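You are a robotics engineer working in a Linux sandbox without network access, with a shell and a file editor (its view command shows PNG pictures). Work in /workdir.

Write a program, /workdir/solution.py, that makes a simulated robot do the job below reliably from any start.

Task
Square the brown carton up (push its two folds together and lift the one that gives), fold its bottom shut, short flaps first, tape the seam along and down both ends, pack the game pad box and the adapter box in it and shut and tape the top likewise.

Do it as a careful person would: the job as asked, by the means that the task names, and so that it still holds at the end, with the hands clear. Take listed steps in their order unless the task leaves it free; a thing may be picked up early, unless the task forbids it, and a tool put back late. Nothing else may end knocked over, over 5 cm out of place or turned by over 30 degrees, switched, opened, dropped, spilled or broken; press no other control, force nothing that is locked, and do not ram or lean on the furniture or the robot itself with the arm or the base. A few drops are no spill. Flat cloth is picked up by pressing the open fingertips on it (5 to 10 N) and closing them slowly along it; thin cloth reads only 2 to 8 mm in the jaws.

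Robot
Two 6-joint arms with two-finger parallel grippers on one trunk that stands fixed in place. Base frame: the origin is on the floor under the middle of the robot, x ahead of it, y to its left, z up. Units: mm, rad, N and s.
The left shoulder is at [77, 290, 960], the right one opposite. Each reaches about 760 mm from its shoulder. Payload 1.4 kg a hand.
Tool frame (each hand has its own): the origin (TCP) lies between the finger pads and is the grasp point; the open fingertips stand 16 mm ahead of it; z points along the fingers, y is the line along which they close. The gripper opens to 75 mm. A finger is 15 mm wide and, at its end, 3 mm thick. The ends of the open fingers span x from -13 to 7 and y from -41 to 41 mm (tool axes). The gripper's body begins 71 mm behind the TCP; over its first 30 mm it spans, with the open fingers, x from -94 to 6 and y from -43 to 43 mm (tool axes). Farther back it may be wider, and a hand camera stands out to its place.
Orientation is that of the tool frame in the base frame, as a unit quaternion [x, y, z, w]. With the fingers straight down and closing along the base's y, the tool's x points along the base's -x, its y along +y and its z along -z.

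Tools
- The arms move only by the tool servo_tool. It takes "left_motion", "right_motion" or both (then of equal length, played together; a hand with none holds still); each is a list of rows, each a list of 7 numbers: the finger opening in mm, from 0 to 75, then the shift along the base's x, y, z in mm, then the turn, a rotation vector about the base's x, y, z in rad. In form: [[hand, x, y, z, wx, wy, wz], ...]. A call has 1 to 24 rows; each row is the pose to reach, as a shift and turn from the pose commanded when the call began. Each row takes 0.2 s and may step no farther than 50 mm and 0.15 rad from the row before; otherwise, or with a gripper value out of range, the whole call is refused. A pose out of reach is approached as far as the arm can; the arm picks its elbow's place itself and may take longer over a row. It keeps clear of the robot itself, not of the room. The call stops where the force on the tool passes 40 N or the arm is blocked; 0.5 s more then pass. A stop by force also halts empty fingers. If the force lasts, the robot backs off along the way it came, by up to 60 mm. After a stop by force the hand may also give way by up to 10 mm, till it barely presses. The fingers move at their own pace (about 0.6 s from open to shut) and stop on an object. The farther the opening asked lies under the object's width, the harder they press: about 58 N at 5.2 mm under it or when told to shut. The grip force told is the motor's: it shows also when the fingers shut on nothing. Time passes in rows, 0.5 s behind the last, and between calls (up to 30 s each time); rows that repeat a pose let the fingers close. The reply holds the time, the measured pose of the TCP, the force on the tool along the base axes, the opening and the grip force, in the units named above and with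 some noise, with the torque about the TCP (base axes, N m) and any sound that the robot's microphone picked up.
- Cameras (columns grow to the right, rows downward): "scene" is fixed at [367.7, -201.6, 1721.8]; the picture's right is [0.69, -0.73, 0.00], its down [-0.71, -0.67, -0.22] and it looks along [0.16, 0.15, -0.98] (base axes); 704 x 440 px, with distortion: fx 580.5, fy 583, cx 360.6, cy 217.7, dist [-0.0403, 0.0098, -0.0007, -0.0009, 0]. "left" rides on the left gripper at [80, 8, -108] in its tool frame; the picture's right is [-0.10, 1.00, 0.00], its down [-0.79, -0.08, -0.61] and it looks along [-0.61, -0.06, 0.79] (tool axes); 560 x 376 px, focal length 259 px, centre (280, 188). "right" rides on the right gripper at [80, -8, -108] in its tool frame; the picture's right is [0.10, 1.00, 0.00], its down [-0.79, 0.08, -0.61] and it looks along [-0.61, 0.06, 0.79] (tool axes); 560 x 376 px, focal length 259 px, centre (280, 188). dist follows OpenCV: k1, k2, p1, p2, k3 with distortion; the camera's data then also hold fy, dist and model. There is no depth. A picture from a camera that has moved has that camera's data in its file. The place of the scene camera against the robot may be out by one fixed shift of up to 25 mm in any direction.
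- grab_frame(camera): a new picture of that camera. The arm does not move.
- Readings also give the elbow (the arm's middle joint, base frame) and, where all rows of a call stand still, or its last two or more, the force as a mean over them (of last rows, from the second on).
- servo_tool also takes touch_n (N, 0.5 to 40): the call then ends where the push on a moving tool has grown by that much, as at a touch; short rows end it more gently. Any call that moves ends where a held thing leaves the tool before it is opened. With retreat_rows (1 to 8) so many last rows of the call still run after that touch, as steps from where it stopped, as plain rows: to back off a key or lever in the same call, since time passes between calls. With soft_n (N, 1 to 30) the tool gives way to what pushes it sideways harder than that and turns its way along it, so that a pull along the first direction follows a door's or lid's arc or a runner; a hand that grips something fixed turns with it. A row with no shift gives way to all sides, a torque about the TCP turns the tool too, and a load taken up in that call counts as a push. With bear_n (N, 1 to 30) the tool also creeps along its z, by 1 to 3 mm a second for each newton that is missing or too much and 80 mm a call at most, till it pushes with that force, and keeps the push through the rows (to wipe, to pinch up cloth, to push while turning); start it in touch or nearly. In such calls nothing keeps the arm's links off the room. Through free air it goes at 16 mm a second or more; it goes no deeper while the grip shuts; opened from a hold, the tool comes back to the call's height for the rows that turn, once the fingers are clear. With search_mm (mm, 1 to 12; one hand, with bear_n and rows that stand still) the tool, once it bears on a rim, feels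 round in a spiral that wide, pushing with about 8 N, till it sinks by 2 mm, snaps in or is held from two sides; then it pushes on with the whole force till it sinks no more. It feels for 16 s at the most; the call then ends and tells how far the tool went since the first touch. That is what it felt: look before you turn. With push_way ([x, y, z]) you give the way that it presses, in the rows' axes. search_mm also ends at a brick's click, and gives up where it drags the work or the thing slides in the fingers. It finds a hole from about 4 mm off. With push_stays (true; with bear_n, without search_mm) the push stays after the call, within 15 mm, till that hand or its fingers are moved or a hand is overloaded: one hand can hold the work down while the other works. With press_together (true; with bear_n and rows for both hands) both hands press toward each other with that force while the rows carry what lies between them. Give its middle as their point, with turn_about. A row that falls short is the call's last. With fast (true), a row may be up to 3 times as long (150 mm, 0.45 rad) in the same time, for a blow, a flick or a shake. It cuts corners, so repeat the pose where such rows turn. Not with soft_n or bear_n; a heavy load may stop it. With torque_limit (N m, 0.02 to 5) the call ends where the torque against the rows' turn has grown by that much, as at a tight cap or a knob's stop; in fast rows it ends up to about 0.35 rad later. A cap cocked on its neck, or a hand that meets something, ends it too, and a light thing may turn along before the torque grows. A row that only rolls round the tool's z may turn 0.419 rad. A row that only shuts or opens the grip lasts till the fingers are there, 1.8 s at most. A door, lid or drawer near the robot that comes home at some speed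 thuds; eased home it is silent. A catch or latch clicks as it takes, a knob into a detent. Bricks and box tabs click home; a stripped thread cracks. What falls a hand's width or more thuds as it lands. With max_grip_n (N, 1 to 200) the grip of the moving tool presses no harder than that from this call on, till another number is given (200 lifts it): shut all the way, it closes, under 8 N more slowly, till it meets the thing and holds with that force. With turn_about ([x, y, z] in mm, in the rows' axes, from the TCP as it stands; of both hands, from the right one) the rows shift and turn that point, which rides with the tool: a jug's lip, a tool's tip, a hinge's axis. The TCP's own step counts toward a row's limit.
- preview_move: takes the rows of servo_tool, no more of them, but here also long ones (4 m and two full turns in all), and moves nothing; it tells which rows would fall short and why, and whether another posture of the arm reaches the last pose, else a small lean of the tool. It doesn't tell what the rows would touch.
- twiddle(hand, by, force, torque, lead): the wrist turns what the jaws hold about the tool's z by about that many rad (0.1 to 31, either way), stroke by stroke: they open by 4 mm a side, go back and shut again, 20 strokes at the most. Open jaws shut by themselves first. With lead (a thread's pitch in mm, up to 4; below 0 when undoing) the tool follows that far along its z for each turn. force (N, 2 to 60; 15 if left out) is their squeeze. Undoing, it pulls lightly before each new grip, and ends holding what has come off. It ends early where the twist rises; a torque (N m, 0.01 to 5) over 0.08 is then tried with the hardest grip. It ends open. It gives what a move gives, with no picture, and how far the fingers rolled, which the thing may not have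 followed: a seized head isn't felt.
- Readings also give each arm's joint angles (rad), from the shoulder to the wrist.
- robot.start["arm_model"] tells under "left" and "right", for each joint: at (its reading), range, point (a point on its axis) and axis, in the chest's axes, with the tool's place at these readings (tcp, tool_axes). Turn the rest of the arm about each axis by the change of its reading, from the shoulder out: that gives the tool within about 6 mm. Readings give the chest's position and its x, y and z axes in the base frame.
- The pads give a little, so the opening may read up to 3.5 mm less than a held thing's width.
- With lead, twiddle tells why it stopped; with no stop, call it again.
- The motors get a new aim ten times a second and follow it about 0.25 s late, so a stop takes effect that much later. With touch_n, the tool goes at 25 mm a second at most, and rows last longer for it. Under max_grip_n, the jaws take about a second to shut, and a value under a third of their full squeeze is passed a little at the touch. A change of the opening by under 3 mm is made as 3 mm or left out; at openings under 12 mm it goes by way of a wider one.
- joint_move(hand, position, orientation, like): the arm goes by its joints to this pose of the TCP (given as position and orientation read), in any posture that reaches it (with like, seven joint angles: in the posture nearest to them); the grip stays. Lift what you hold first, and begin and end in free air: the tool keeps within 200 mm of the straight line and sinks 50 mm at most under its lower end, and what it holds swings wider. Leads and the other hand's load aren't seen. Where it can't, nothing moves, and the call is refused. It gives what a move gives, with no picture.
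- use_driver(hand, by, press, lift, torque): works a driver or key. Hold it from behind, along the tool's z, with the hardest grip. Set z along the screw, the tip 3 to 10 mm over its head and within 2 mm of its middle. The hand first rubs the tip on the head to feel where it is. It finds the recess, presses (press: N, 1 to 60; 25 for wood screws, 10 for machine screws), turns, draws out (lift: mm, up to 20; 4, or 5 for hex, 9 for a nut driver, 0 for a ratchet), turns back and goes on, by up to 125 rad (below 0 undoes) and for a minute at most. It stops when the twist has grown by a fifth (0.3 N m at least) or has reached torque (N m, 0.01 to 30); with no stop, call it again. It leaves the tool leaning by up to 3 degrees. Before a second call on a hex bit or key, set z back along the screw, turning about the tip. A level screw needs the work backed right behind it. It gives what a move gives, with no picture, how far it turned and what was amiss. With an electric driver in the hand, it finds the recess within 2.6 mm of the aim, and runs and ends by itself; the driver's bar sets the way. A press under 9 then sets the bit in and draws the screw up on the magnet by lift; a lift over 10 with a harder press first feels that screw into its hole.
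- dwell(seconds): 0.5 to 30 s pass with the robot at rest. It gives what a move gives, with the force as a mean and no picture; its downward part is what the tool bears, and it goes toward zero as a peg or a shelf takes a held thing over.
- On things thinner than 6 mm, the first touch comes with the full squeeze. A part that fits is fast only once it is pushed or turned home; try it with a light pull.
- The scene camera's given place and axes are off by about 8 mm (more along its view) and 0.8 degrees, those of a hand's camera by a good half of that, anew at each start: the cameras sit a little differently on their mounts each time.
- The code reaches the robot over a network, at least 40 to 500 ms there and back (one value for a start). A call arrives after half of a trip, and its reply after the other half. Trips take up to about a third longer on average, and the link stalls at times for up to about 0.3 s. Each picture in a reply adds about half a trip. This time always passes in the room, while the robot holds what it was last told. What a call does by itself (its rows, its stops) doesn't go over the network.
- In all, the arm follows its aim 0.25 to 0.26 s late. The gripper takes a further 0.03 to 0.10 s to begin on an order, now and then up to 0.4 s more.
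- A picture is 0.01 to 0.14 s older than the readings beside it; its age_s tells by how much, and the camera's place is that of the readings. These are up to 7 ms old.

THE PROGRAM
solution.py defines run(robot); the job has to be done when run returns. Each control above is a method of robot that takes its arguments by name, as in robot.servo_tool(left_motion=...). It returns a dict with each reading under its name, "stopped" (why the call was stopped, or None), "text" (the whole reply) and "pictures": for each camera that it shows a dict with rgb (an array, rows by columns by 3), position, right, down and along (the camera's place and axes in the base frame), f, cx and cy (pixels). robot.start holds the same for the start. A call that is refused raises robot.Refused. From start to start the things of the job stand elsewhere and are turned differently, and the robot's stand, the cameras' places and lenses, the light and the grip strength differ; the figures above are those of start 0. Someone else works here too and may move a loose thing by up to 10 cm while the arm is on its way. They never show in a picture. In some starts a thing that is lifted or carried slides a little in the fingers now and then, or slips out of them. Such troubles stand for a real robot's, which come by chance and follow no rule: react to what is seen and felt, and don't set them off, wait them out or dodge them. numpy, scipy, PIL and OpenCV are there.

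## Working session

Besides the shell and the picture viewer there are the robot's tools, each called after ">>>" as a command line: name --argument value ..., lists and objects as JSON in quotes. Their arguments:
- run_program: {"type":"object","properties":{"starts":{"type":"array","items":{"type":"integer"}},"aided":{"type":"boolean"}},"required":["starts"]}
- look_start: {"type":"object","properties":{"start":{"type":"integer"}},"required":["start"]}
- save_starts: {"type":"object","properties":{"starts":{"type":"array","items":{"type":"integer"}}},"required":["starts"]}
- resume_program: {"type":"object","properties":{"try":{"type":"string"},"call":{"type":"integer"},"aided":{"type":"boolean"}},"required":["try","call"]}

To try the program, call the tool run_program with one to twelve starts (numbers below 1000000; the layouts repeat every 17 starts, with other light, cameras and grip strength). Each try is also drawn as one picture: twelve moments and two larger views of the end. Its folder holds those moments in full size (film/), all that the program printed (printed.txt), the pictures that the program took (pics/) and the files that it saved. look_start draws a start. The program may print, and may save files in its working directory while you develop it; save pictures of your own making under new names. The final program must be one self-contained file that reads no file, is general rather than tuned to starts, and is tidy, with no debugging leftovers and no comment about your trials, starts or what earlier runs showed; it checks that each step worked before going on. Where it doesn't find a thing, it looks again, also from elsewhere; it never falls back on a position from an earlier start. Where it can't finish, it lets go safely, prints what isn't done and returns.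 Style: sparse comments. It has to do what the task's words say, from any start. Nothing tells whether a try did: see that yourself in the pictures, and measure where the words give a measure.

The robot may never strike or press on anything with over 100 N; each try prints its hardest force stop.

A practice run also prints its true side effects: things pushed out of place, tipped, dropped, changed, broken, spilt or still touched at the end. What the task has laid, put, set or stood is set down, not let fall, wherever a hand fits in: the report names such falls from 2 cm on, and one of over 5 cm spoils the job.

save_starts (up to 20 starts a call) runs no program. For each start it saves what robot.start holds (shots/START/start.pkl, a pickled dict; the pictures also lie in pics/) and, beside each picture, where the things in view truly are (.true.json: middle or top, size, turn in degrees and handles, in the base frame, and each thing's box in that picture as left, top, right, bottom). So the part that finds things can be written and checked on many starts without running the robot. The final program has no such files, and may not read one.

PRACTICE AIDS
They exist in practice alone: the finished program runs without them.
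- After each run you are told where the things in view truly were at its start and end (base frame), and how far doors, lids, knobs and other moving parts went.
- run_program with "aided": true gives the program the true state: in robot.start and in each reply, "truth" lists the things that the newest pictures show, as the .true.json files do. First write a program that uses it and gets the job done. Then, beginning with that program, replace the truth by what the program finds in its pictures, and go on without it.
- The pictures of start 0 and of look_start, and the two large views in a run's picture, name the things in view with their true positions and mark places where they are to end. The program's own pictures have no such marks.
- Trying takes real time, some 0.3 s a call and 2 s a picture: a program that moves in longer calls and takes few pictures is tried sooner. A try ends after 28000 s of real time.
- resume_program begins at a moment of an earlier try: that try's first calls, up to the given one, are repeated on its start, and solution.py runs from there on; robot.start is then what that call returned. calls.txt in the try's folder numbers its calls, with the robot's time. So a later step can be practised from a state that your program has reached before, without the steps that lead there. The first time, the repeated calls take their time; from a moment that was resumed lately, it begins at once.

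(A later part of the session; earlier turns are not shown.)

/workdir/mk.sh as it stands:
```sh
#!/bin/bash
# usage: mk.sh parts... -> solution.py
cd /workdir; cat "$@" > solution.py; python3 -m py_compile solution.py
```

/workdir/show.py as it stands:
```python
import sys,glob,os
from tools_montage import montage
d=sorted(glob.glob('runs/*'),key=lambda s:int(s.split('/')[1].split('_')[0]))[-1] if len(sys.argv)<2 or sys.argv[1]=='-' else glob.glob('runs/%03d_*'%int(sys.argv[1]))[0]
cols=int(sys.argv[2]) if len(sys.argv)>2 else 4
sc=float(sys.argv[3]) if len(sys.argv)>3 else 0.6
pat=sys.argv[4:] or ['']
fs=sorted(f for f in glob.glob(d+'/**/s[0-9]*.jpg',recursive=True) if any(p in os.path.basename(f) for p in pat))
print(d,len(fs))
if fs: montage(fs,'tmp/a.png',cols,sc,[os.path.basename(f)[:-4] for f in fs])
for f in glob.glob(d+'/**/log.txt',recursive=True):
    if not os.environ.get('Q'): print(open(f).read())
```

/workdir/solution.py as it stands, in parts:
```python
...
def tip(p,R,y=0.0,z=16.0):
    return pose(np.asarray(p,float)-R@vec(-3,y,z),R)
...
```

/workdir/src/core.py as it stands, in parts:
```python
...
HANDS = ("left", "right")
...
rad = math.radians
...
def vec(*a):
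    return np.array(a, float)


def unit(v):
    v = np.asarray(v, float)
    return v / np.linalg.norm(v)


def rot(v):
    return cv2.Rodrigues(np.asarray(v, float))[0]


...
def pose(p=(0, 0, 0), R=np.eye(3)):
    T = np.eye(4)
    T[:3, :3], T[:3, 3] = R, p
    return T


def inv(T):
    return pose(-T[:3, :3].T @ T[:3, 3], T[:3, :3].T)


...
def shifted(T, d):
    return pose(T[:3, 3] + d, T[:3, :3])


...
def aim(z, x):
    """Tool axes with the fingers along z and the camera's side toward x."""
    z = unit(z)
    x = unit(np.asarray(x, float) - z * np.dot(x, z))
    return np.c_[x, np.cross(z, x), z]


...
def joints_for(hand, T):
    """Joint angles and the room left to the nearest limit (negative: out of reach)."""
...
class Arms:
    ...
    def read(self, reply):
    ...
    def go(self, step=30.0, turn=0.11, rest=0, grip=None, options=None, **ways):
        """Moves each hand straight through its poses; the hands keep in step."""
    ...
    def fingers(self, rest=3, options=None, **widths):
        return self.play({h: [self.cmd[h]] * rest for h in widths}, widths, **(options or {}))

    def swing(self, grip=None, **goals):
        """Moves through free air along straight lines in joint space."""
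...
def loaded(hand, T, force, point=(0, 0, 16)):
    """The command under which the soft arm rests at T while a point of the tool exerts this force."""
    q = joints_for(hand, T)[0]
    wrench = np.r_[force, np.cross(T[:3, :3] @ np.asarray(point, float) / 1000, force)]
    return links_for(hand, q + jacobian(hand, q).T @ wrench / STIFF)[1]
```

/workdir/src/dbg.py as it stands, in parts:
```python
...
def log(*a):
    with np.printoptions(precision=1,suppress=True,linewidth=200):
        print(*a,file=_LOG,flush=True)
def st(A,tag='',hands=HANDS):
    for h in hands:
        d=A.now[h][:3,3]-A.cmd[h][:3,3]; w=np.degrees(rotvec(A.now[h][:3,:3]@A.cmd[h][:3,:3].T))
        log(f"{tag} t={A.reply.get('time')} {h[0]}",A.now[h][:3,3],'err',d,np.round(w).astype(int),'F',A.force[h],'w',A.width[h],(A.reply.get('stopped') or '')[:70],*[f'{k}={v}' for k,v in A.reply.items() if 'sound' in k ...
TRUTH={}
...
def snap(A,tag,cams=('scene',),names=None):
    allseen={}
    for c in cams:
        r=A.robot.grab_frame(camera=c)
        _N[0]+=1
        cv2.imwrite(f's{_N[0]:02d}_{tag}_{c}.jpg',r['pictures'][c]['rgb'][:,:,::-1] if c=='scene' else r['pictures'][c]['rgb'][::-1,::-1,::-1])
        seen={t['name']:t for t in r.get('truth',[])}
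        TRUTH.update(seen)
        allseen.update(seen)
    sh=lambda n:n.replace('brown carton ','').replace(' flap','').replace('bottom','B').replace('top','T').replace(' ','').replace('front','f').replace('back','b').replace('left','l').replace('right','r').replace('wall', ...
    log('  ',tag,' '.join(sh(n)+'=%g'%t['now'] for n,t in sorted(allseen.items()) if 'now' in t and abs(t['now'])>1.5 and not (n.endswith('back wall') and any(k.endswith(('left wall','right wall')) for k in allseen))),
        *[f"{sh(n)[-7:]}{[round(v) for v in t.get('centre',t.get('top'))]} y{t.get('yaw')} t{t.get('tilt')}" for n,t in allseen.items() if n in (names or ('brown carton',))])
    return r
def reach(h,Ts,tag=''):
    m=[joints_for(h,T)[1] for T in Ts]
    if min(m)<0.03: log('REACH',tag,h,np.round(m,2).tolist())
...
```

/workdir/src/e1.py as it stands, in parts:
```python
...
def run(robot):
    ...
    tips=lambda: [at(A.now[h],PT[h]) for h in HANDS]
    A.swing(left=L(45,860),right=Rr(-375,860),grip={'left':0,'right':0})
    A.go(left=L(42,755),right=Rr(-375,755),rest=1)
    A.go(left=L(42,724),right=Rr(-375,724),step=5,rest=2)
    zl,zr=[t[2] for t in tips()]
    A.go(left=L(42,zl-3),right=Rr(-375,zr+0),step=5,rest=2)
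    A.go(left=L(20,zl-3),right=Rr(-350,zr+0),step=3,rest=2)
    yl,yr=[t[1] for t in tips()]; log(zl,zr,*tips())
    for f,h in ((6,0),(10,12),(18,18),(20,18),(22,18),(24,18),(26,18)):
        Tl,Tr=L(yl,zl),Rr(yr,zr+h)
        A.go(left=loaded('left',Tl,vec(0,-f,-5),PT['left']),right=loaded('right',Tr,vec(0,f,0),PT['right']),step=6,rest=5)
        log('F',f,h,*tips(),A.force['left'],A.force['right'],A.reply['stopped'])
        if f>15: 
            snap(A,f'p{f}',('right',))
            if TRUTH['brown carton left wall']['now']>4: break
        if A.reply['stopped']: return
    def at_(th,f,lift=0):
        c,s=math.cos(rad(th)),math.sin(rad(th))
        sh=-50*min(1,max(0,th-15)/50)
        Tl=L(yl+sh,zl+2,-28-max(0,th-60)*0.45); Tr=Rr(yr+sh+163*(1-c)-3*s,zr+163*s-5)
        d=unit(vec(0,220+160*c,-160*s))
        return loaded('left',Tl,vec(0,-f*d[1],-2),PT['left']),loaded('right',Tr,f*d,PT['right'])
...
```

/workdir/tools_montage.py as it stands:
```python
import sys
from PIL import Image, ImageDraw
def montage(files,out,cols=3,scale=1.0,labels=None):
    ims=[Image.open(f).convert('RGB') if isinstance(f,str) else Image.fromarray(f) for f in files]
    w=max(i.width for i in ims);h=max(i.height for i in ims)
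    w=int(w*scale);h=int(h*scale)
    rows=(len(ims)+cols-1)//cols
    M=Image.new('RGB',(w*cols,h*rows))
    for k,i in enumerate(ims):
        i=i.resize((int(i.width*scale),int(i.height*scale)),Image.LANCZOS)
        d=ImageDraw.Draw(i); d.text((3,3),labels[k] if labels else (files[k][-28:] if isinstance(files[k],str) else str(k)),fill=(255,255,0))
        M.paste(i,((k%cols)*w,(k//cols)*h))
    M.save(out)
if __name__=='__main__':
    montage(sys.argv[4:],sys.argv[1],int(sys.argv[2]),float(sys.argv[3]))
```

View /workdir/tmp/a.png

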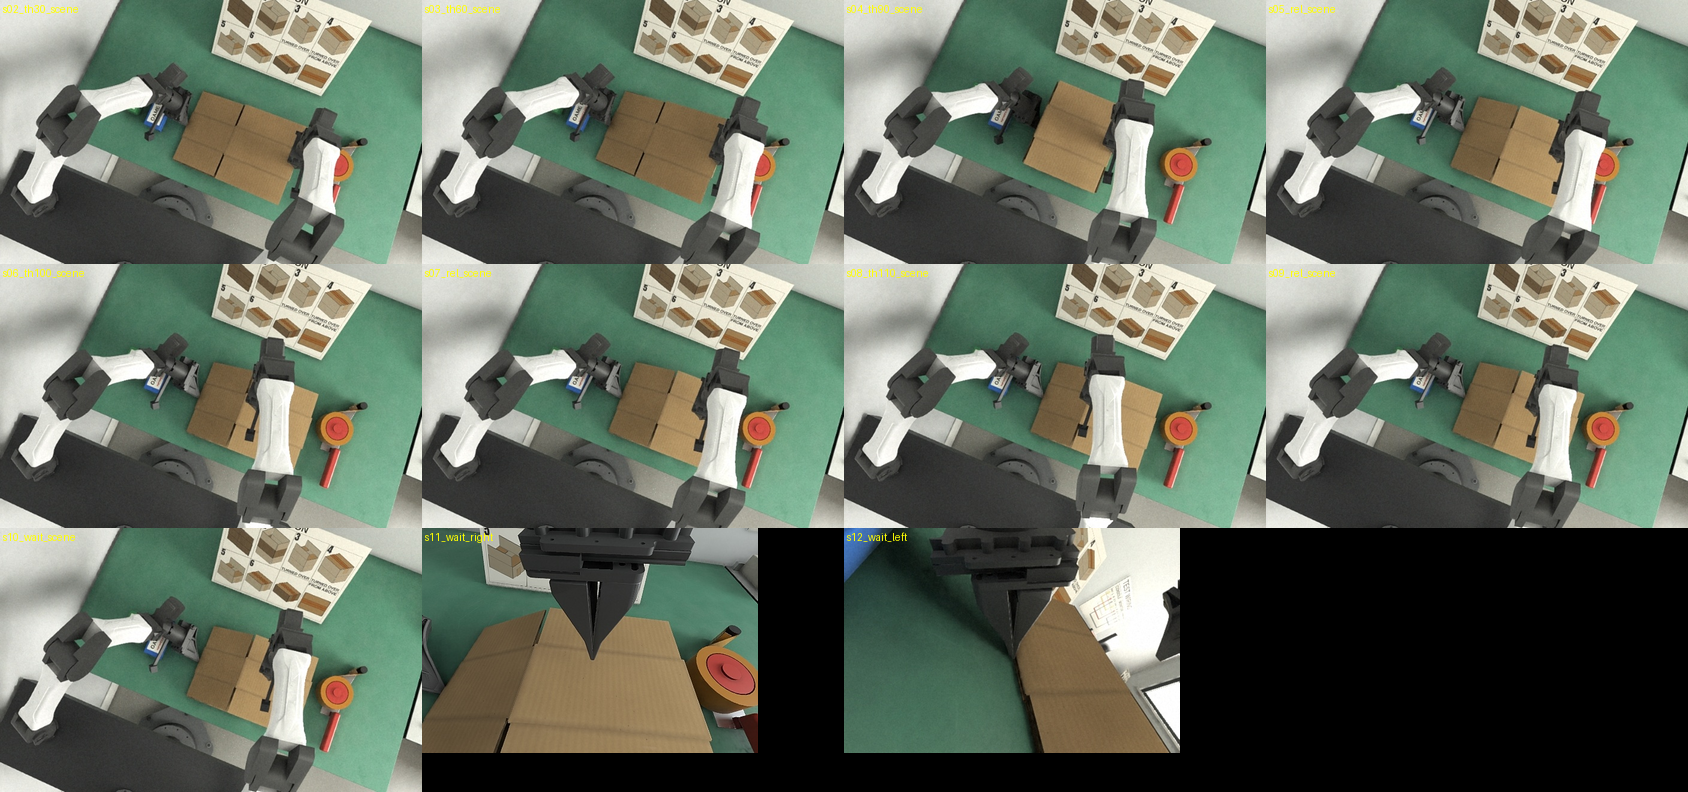

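```bash
cd /workdir && python3 - <<'E'
s=open('src/e1.py').read()
a=s.index("    for f,h in (")
s=s[:a]+'''    def at_(th,f):
        c,s=math.cos(rad(th)),math.sin(rad(th))
        Tl=L(yl+sh,zl+1,-28-np.clip(th-60,0,60)*0.55); Tr=Rr(yr+sh+163*(1-c)-3*s,zr+163*s-5-np.clip(th-30,0,60)*0.1,-8-np.clip(th-40,0,100)*0.3)
        d=unit(vec(0,220+160*c,-160*s))
        return loaded('left',Tl,vec(0,-f*d[1],-4),PT['left']),loaded('right',Tr,f*d,PT['right'])
    def arc(ths,fs=None,tag=None):
        fs=fs or [np.interp(t,[8,15,30,60],[22,16,7,4]) for t in ths]
        w=[at_(t,f) for t,f in zip(ths,fs)]
        A.go(left=[a for a,b in w],right=[b for a,b in w],step=10,rest=2)
        if tag: log(ths[-1],*tips(),A.force['left'],A.force['right'],A.reply['stopped']); snap(A,f'{tag}{ths[-1]}',('left',) if tag=='back' else ('scene',))
    sh=0
    arc([2,2,8,15],[6,10,22,18],'th')
    arc([10,4],[3,1],'back')
    arc([4,8,15,22,30,45],None,'th')
    arc([35,25,15,8],[2,1,1,1],'back')
    arc([15,22,30,45],None)
    sh=-60
    arc([50,60,75,90],None,'th')
    robot.dwell(seconds=30);robot.dwell(seconds=30)
    arc([75,60,45,30,20],[2,1,1,1,0],'back')
    arc([30,45,60,75,90,105,120],None,'th')
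    arc([105,90,75,60,45,30],[2,1,1,1,0,0],'back')
    robot.dwell(seconds=20); snap(A,'wait')
'''
open('src/e1.py','w').write(s)
E
./mk.sh src/core.py src/dbg.py src/e1.py
```

```text
(no output)
```

>>> run_program --starts '[15]' --aided true

```text
start 15: the program ran to its end; ended at 142 s after 30 calls; force stops 0; side effects: carton left is still touched; picture: runs/010_start15/film.png
truly, at the start (base frame, mm): brown carton middle [440.0, -85.0, 742.0], turned -90.0 degrees; game pad box middle [450.0, 125.0, 760.0], turned -90.0 degrees; brown carton inside top [395.0, -85.0, 823.0], turned -90.0 degrees; adapter box middle [450.0, 220.0, 765.0], turned -90.0 degrees; red tape gun middle [460.0, -494.0, 769.0], turned 0.0 degrees; brown carton right bottom flap middle [353.0, -275.0, 745.0], turned to -0.0 degrees (shut 90.0, open 0.0); brown carton back bottom flap middle [349.0, -245.0, 751.0], turned to 0.0 degrees (shut 90.0, open 0.0); brown carton left bottom flap middle [353.0, -55.0, 748.0], turned to 0.0 degrees (shut 90.0, open 0.0); brown carton left wall middle [440.0, -55.0, 748.0], turned to 2.0 degrees (shut 90.0, open 0.0); brown carton front bottom flap middle [349.0, -85.0, 742.0], turned to 0.0 degrees (shut 90.0, open 0.0); brown carton back wall middle [440.0, -245.0, 751.0], turned to 178.0 degrees (shut 90.0, open 0.0); brown carton left top flap middle [527.0, -55.0, 748.0], turned to 0.0 degrees (shut 90.0, open 0.0); brown carton front top flap middle [531.0, -85.0, 742.0], turned to 0.0 degrees (shut 90.0, open 0.0); brown carton back top flap middle [531.0, -245.0, 751.0], turned to 0.0 degrees (shut 90.0, open 0.0)
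truly, at the end (base frame, mm): brown carton middle [443.0, -142.0, 742.0], turned -92.0 degrees; game pad box middle [450.0, 125.0, 760.0], turned -90.0 degrees; adapter box middle [450.0, 220.0, 765.0], turned -90.0 degrees; brown carton left wall middle [445.0, -65.0, 817.0], turned to 64.2 degrees (shut 90.0, open 0.0); brown carton right wall middle [438.0, -289.0, 815.0], turned to 64.2 degrees (shut 90.0, open 0.0); brown carton left bottom flap middle [358.0, -63.0, 817.0], turned to 0.0 degrees (shut 90.0, open 0.0); brown carton left top flap middle [533.0, -69.0, 816.0], turned to 1.3 degrees (shut 90.0, open 0.0); red tape gun middle [460.0, -494.0, 769.0], turned 0.0 degrees; brown carton right top flap middle [525.0, -291.0, 815.0], turned to -0.0 degrees (shut 90.0, open 0.0); brown carton right bottom flap middle [351.0, -286.0, 815.0], turned to -0.0 degrees (shut 90.0, open 0.0); brown carton front bottom flap middle [351.0, -139.0, 742.0], turned to 0.1 degrees (shut 90.0, open 0.0); brown carton front top flap middle [534.0, -145.0, 742.0], turned to 0.1 degrees (shut 90.0, open 0.0); brown carton back wall middle [440.0, -212.0, 890.0], turned to 115.8 degrees (shut 90.0, open 0.0); brown carton back top flap middle [532.0, -215.0, 890.0], turned to 0.0 degrees (shut 90.0, open 0.0); brown carton back bottom flap middle [349.0, -209.0, 890.0], turned to 0.0 degrees (shut 90.0, open 0.0); leaflet middle [810.0, -165.0, 873.0], turned -90.0 degrees
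truly, parts that move: brown carton right bottom flap turns from 90 (shut) to 0 (open) degrees: -0 at the start, -0 to -0 on the way, -0 at the end; brown carton back bottom flap turns from 90 (shut) to 0 (open) degrees: 0 at the start, 0 to 0 on the way, 0 at the end; brown carton left bottom flap turns from 90 (shut) to 0 (open) degrees: 0 at the start, 0 to 0 on the way, 0 at the end; brown carton left wall turns from 90 (shut) to 0 (open) degrees: 2 at the start, 2 to 126.3 on the way, 64.2 at the end; brown carton front bottom flap turns from 90 (shut) to 0 (open) degrees: 0 at the start, 0 to 0.1 on the way, 0.1 at the end; brown carton back wall turns from 90 (shut) to 0 (open) degrees: 178 at the start, 53.7 to 178 on the way, 115.8 at the end; brown carton left top flap turns from 90 (shut) to 0 (open) degrees: 0 at the start, 0 to 2 on the way, 1.3 at the end; brown carton front top flap turns from 90 (shut) to 0 (open) degrees: 0 at the start, 0 to 0.1 on the way, 0.1 at the end
```

```bash
cd /workdir; python3 show.py - 4 0.5 th wait
```

```text
runs/010_start15 5
735.3911205560278 739.4618187669789 [439.8  26.7 735.6] [ 441.2 -359.4  740.4]
15 [441.1  21.4 736.7] [ 435.9 -350.1  770.9] [-2.4 17.   2.8] [ -0.2 -16.1   0.2] None
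   th15 lW=13.2 ncarton[439, -86, 742] y-91.0 t0
4 [442.1  26.1 735.2] [ 439.7 -360.2  747. ] [2.1 0.2 2.8] [ 0.1 -1.   0.7] None
   back4 lW=4.4 ncarton[440, -86, 742] y-90.0 t0
45 [439.7  25.6 735.7] [ 438.6 -314.2  845.6] [2.7 3.5 2.9] [-2.1 -5.7  0.9] None
   th45 lW=43.9 ncarton[440, -85, 742] y-91.0 t0
8 [440.1  26.9 735.1] [ 441.2 -358.3  759.8] [-0.8  0.5  3.5] [-0.2 -0.7  1.7] None
   back8 lW=9 ncarton[441, -85, 742] y-90.0 t0
90 [446.7 -12.6 733.8] [ 441.9 -257.   897.2] [-0.5 10.5  7.8] [-1.  -3.4  4. ] None
   th90 lW=83.4 ncarton[445, -121, 743] y-92.0 t1
20 [446.3 -13.2 735.2] [ 440.9 -408.9  791.8] [-0.1  5.3  6.4] [-1.4  0.5  0.7] None
   back20 lW=34.7 ncarton[446, -125, 742] y-92.0 t0
120 [445.5 -33.3 732.7] [ 438.1 -172.9  862.6] [0.5 1.7 5. ] [-6.7 -6.6 -0.6] None
   th120 lT=2 lW=126.3 rW=126.3 ncarton[439, -138, 747] y-94.0 t1
30 [441.9 -28.2 734.8] [ 440.6 -399.7  819. ] [0.2 0.9 4.1] [0.2 0.2 1.6] None
   back30 lW=64.2 rW=64.2 ncarton[443, -142, 742] y-92.0 t0
   wait lW=64.2 rW=64.2 ncarton[443, -142, 742] y-92.0 t0
```

View /workdir/tmp/a.png

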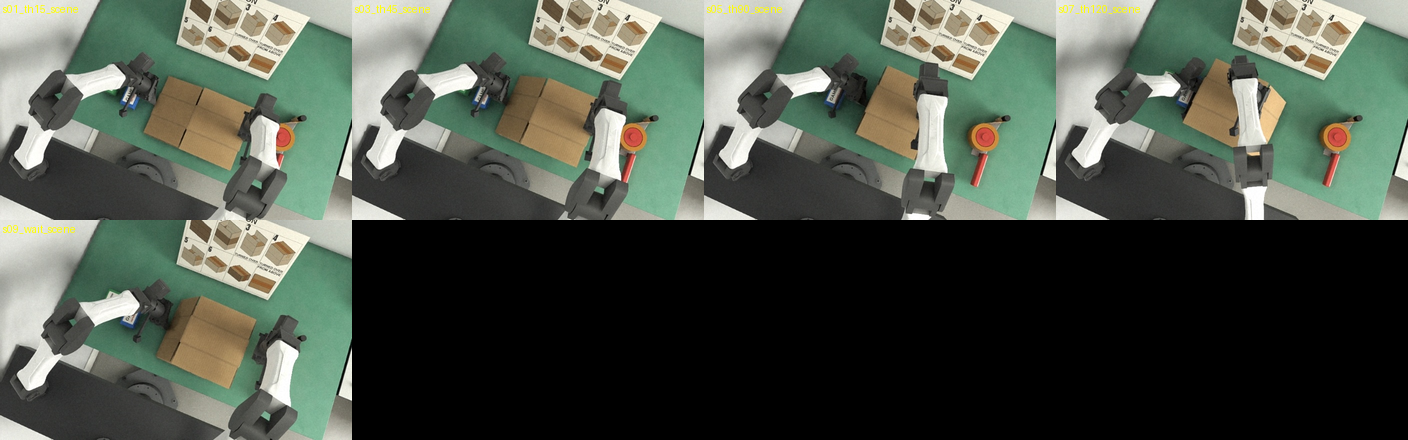

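```bash
cd /workdir
cat > src/vis0.py <<'E'
import numpy as np, cv2
def project(cam,P):
    d=np.asarray(P,float)-cam['position']
    x,y=d@cam['right']/(d@cam['along']),d@cam['down']/(d@cam['along'])
    if 'dist' in cam:
        k1,k2,p1,p2,k3=cam['dist']; r2=x*x+y*y; s=1+r2*(k1+r2*(k2+r2*k3))
        x,y=x*s+2*p1*x*y+p2*(r2+2*x*x),y*s+p1*(r2+2*y*y)+2*p2*x*y
    return np.stack([cam['f']*x+cam['cx'],cam.get('fy',cam['f'])*y+cam['cy']],-1)
E
python3 - <<'E'
import sys,pickle,json,glob
sys.path.insert(0,'src')
from vis0 import *
from PIL import Image
def rect(cam,c,yaw,z,S=3):
    u,v=np.meshgrid(np.arange(-180,180,1/S),np.arange(90,-90,-1/S))
    a=np.radians(yaw);P=np.stack([c[0]+u*np.cos(a)-v*np.sin(a),c[1]+u*np.sin(a)+v*np.cos(a),0*u+z],-1)
    m=project(cam,P).astype(np.float32)
    im=cv2.remap(cam['rgb'],m[...,0],m[...,1],cv2.INTER_CUBIC)
    for k in range(-180,180,20): cv2.line(im,((k+180)*S,0),((k+180)*S,8),(255,255,0));cv2.putText(im,str(k),((k+180)*S-8,20),0,0.35,(255,255,0))
    for k in range(-80,90,20): cv2.line(im,(0,(90-k)*S),(8,(90-k)*S),(255,255,0));cv2.putText(im,str(k),(10,(90-k)*S+4),0,0.35,(255,255,0))
    cv2.rectangle(im,(int((180-153.5)*S),int((90-62.5)*S)),(int((180+153.5)*S),int((90+62.5)*S)),(255,0,255))
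    return im
out=[]
out.append(rect(pickle.load(open('shots/3/start.pkl','rb'))['pictures']['scene'],(442,-482),13,794))
fs=sorted(glob.glob('runs/003*/pics/*right.png'))
for f in (fs[-1],):
    cam={k:np.array(v) if isinstance(v,list) else v for k,v in json.load(open(f[:-3]+'json')).items()};cam['rgb']=np.array(Image.open(f).convert('RGB'))
    out.append(rect(cam,(460,-494),0,794))
Image.fromarray(np.vstack(out)).save('tmp/a.png')
E
```

```text
(no output)
```

View /workdir/tmp/a.png

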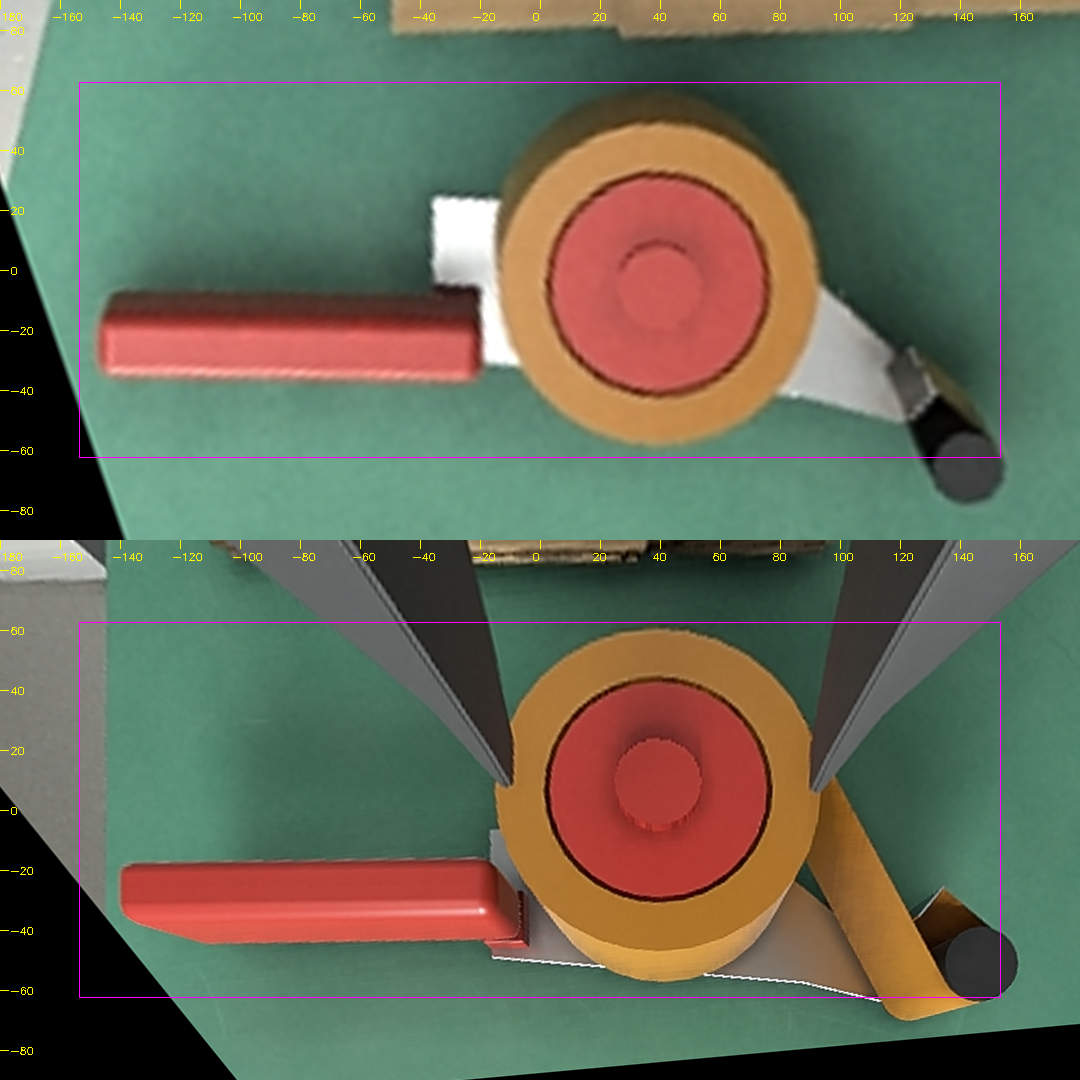

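```bash
cd /workdir && cat > tmp/search1.py <<'E'
import sys; sys.path.insert(0,'src')
from core import *
def gunpose(roller,t,al,gam,ug=-63):
    u=-math.cos(al)*Z-math.sin(al)*t; v=-t*math.cos(al)+math.sin(al)*Z; w=np.cross(u,v)
    return pose(roller-(141.5-ug)*u+32.5*v,aim(u*math.cos(gam)-w*math.sin(gam),-u*math.sin(gam)-w*math.cos(gam)))
def path(c,t,top):
    return [(c+t*s+Z*(top+z),rad(a)) for s,z,a in [(-125,-45,15),(-125,10,20),(-60,12,35),(40,12,45),(125,10,55),(125,-50,55),(130,-55,25)]]
if __name__=='__main__':
  for gam in (20,35,50,65,80,90):
    print('gamma',gam)
    for psi in range(-180,180,15):
        t=vec(math.cos(rad(psi)),math.sin(rad(psi)),0)
        res=[]
        for x in (330,380,430,480,530):
            for y in (-200,-150,-100,-50,0,50):
                m=[min(joints_for('right',gunpose(r,t,a,rad(gam)))[1] for r,a in path(vec(x,y,0),t,top)) for top in (920,842)]
                res.append((round(min(m),2),x,y,np.round(m,2).tolist()))
        res.sort(reverse=True)
        if res[0][0]>-0.1: print('  psi',psi,res[:3],'n>0.1:',sum(r[0]>0.1 for r in res))
E
python3 tmp/search1.py | sed 's/np.float64//g'
```

```text
gamma 20
gamma 35
gamma 50
  psi -150 [((-0.07), 330, 0, [-0.07, 0.04]), ((-0.19), 330, 50, [-0.19, -0.12]), ((-0.55), 380, -50, [-0.55, -0.03])] n>0.1: 0
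gamma 65
  psi -180 [((-0.07), 430, -150, [0.2, -0.07]), ((-0.11), 480, -50, [-0.04, -0.11]), ((-0.17), 480, -100, [-0.08, -0.17])] n>0.1: 0
gamma 80
  psi -180 [((-0.03), 430, -150, [-0.03, 0.08]), ((-0.14), 480, -100, [0.04, -0.14]), ((-0.3), 480, -50, [-0.28, -0.3])] n>0.1: 0
  psi -165 [((-0.01), 380, -50, [0.07, -0.01]), ((-0.1), 430, 0, [-0.1, 0.0]), ((-0.21), 430, 50, [-0.21, -0.21])] n>0.1: 0
  psi -150 [((-0.05), 330, 50, [0.01, -0.05]), ((-0.48), 330, 0, [-0.48, -0.06]), ((-0.91), 330, -50, [-0.91, -0.55])] n>0.1: 0
gamma 90
```

```bash
cd /workdir && cat > tmp/search1.py <<'E'
import sys; sys.path.insert(0,'src')
from core import *
def gunpose(roller,t,al,gam,flip,ug=-63):
    u=-math.cos(al)*Z-math.sin(al)*t; v=-t*math.cos(al)+math.sin(al)*Z; w=vec(-t[1],t[0],0)
    return pose(roller-(141.5-ug)*u+32.5*v,aim(u*math.cos(gam)-w*math.sin(gam),flip*(-u*math.sin(gam)-w*math.cos(gam))))
def path(c,t,top):
    return [(c+t*s+Z*(top+z),rad(a)) for s,z,a in [(-125,-45,20),(125,-50,50),(130,-50,28),(-125,10,25),(0,12,40),(125,10,50)]]
def score(h,x,y,t,gam,flip):
    m=9
    for top in (920,842):
        for r,a in path(vec(x,y,0),t,top):
            m=min(m,joints_for(h,gunpose(r,t,a,rad(gam),flip))[1])
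            if m<-0.05: return m
    return m
if __name__=='__main__':
 for h in HANDS:
  for flip in (1,-1):
   for gam in (15,30,45,60,75,90,105):
    out=[]
    for psi in range(-180,180,15):
        t=vec(math.cos(rad(psi)),math.sin(rad(psi)),0)
        res=sorted([(round(float(score(h,x,y,t,gam,flip)),2),x,y) for x in (330,380,430,480,530) for y in range(-200,201,50)],reverse=True)
        n=sum(r[0]>0.1 for r in res)
        if res[0][0]>0.03: out.append(f'{psi}:{res[0]}n{n}')
    if out: print(h,flip,gam,' '.join(out))
E
time python3 tmp/search1.py
```

```text
left 1 30 105:(0.04, 330, -50)n0 135:(0.06, 430, 100)n0
left 1 45 135:(0.1, 430, 100)n0 150:(0.06, 480, 200)n0
left 1 60 135:(0.12, 430, 100)n1 150:(0.06, 480, 200)n0
left 1 75 120:(0.07, 380, 50)n0
left -1 30 75:(0.2, 330, 0)n2 90:(0.3, 380, 50)n4 105:(0.27, 380, 50)n7 120:(0.29, 430, 150)n5 135:(0.26, 430, 200)n2 150:(0.08, 430, 200)n0
left -1 45 45:(0.04, 330, -150)n0 60:(0.55, 380, -50)n7 75:(0.63, 330, -50)n15 90:(0.64, 430, 50)n23 105:(0.64, 480, 150)n18 120:(0.52, 480, 200)n10 135:(0.23, 430, 200)n3
left -1 60 45:(0.66, 330, -150)n11 60:(0.75, 330, -100)n24 75:(0.79, 430, -50)n32 90:(0.76, 530, 100)n29 105:(0.76, 530, 200)n20 120:(0.36, 530, 200)n7 135:(0.09, 530, 200)n0
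left -1 75 30:(0.62, 330, -150)n12 45:(0.87, 380, -200)n29 60:(0.86, 480, -100)n42 75:(0.8, 530, 50)n40 90:(0.73, 530, 200)n25 105:(0.53, 530, 200)n14 120:(0.17, 530, 200)n1
left -1 90 0:(0.11, 330, 50)n1 15:(0.5, 330, -100)n10 30:(0.67, 380, -200)n23 45:(0.73, 480, -150)n38 60:(0.61, 530, -150)n42 75:(0.5, 530, 200)n28 90:(0.29, 530, 200)n12 105:(0.11, 530, 200)n1
left -1 105 15:(0.12, 330, -200)n1 30:(0.27, 430, -200)n7 45:(0.41, 480, -200)n11 60:(0.35, 530, -200)n8 75:(0.08, 530, -150)n0
right 1 30 -150:(0.05, 330, 50)n0
right 1 45 -150:(0.1, 330, 0)n0
right 1 60 -180:(0.04, 480, -150)n0 -165:(0.06, 430, -50)n0 -150:(0.04, 330, 0)n0
right 1 75 -180:(0.1, 430, -150)n0
right -1 30 -180:(0.33, 330, 0)n5 -165:(0.24, 330, 0)n3 -150:(0.07, 330, 0)n0 135:(0.2, 480, -200)n1 150:(0.28, 430, -200)n3 165:(0.29, 380, -50)n7
right -1 45 -180:(0.63, 330, 50)n13 -165:(0.32, 330, 50)n5 120:(0.51, 530, -200)n4 135:(0.59, 480, -200)n14 150:(0.58, 480, -150)n20 165:(0.61, 380, 0)n21
right -1 60 -180:(0.59, 330, 150)n14 -165:(0.22, 330, 100)n2 -150:(0.04, 330, 50)n0 105:(0.47, 530, -200)n4 120:(0.64, 530, -200)n15 135:(0.78, 530, -150)n27 150:(0.79, 480, 0)n35 165:(0.77, 380, 100)n27
right -1 75 -180:(0.62, 330, 200)n12 -165:(0.31, 330, 200)n3 90:(0.36, 480, -200)n7 105:(0.61, 530, -200)n15 120:(0.76, 530, -150)n25 135:(0.85, 530, 0)n35 150:(0.85, 430, 150)n39 165:(0.85, 330, 200)n26
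right -1 90 -180:(0.25, 430, 200)n7 -165:(0.11, 380, 200)n1 60:(0.1, 430, -200)n0 75:(0.37, 480, -200)n4 90:(0.51, 530, -150)n12 105:(0.55, 530, -50)n21 120:(0.6, 530, 0)n30 135:(0.69, 530, 100)n31 150:(0.68, 480, 200)n26 165:(0.43, 430, 200)n17
right -1 105 105:(0.09, 530, 0)n0 120:(0.25, 530, 100)n4 135:(0.38, 530, 150)n11 150:(0.41, 530, 200)n10 165:(0.14, 480, 200)n2
real	0m6.182s
user	0m6.176s
sys	0m0.048s
```

```bash
cd /workdir
cat > src/e2.py <<'E'

def tip(p,R,y=0.0,z=16.0):
    return pose(np.asarray(p,float)-R@vec(-3,y,z),R)
def lean(b):
    return aim((0,math.sin(rad(b)),-math.cos(rad(b))),-X)
ROLLER=vec(141.5,-50.5,0)
def hold(gam,flip,u=-58):   # tool in gun frame
    g=rad(gam); return pose((u,-18,-6),aim((math.cos(g),0,-math.sin(g)),flip*vec(-math.sin(g),0,-math.cos(g))))
def lying(x,y,yaw): return pose((x,y,769),rot(Z*rad(yaw)))
def working(p,psi,al):
    t=vec(math.cos(rad(psi)),math.sin(rad(psi)),0); al=rad(al)
    u=-math.cos(al)*Z-math.sin(al)*t; v=-t*math.cos(al)+math.sin(al)*Z
    R=np.c_[u,v,np.cross(u,v)]
    return pose(p-R@ROLLER,R)
def look(eye,target,up=Z):  # left tool pose whose camera sits at eye; the fingers are above the target in the picture
    Rc=np.c_[(-0.10,1.0,0),(-0.79,-0.08,-0.61),(-0.61,-0.06,0.79)]
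    a=unit(np.asarray(target,float)-eye); d=unit(up-a*(up@a)); r=np.cross(d,a)
    u_,_,vt=np.linalg.svd(np.c_[r,d,a]@Rc.T); R=rot(-0.42*r*-1)@u_@vt
    return pose(eye-R@vec(80,8,-108),R)
G=('red tape gun',)
def run(robot):
    A=Arms(robot)
    g0=lying(460,-494,0); H1=hold(90,1)
    T=g0@H1
    A.swing(right=shifted(T,Z*90),grip={'right':55}); A.go(right=T,step=12,rest=2); st(A,'at',['right'])
    A.fingers(right=0); st(A,'grip',['right']); snap(A,'grip',('right',),G)
    A.go(right=shifted(T,Z*50),step=8,rest=3); st(A,'lift',['right']); log(A.reply['right_torque']); snap(A,'lift',('right','scene'),G)
    g1=lying(430,-500,65); T=g1@H1; reach('right',[T])
    A.go(right=[shifted(T,Z*50),T],step=10,rest=2); A.fingers(right=55); A.go(right=shifted(T,Z*90)); snap(A,'park',('right',),G)
    t=TRUTH['red tape gun']; g1=lying(*t['centre'][:2],t['yaw'])
    H2=hold(70,-1); T=g1@H2; reach('right',[T,shifted(T,Z*90)])
    A.swing(right=shifted(T,Z*90)); A.go(right=T,step=12,rest=2); A.fingers(right=0); st(A,'grip2',['right'])
    A.go(right=shifted(T,Z*120),step=10,rest=3); st(A,'lift',['right']); log(A.reply['right_torque']); snap(A,'lift2',('right','scene'),G)
    psi=150; t=vec(math.cos(rad(psi)),math.sin(rad(psi)),0); p0=vec(490,-260,764)
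    W=lambda s,z,al: working(p0+t*s+Z*z,psi,al)@H2
    reach('right',[W(0,150,30),W(0,0,30),W(120,0,30),W(120,60,-20)])
    A.swing(right=W(0,150,30)); A.go(right=W(0,50,30),rest=3); st(A,'work',['right']); log(A.reply['right_torque'])
    E=look(vec(440,-90,830),vec(490,-260,790)); reach('left',[E])
    A.swing(left=shifted(E,Z*100)); A.go(left=E,rest=2)
    snap(A,'work',('left','scene','right'),G); log(TRUTH['red tape gun'],working(p0+Z*50,psi,30)[:3,3],(A.now['right']@inv(H2))[:3,3])
E
./mk.sh src/core.py src/dbg.py src/e2.py; python3 - <<'E'
import os; os.chdir('/workdir/tmp')
exec(open('../solution.py').read())
np.set_printoptions(precision=2,suppress=True)
E=look(vec(440,-90,830),vec(490,-260,790)); print(E,joints_for('left',E))
for gam in(70,):
  for yaw in (45,65,80): print(joints_for('right',lying(430,-500,yaw)@hold(gam,-1)),joints_for('right',lying(430,-500,yaw)@hold(90,1))[1])
E
```

```text
[[  -0.37    0.93    0.07  469.96]
 [   0.89    0.37   -0.26 -192.1 ]
 [  -0.27   -0.03   -0.96  747.5 ]
 [   0.      0.      0.      1.  ]] (array([ 0.87,  1.52,  0.24,  1.13,  1.46, -0.3 ]), np.float64(-1.5075351337601455))
(array([-0.87,  0.88,  1.58,  0.72,  1.22,  1.48]), np.float64(0.5785968172736493)) 0.7348479177359062
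(array([-0.83,  1.09,  1.15,  1.04,  1.25,  1.16]), np.float64(0.4928726800645924)) 0.3991577658459271
(array([-0.78,  1.31,  0.7 ,  1.33,  1.29,  0.94]), np.float64(0.14932546079796283)) 0.14955725769148165
```

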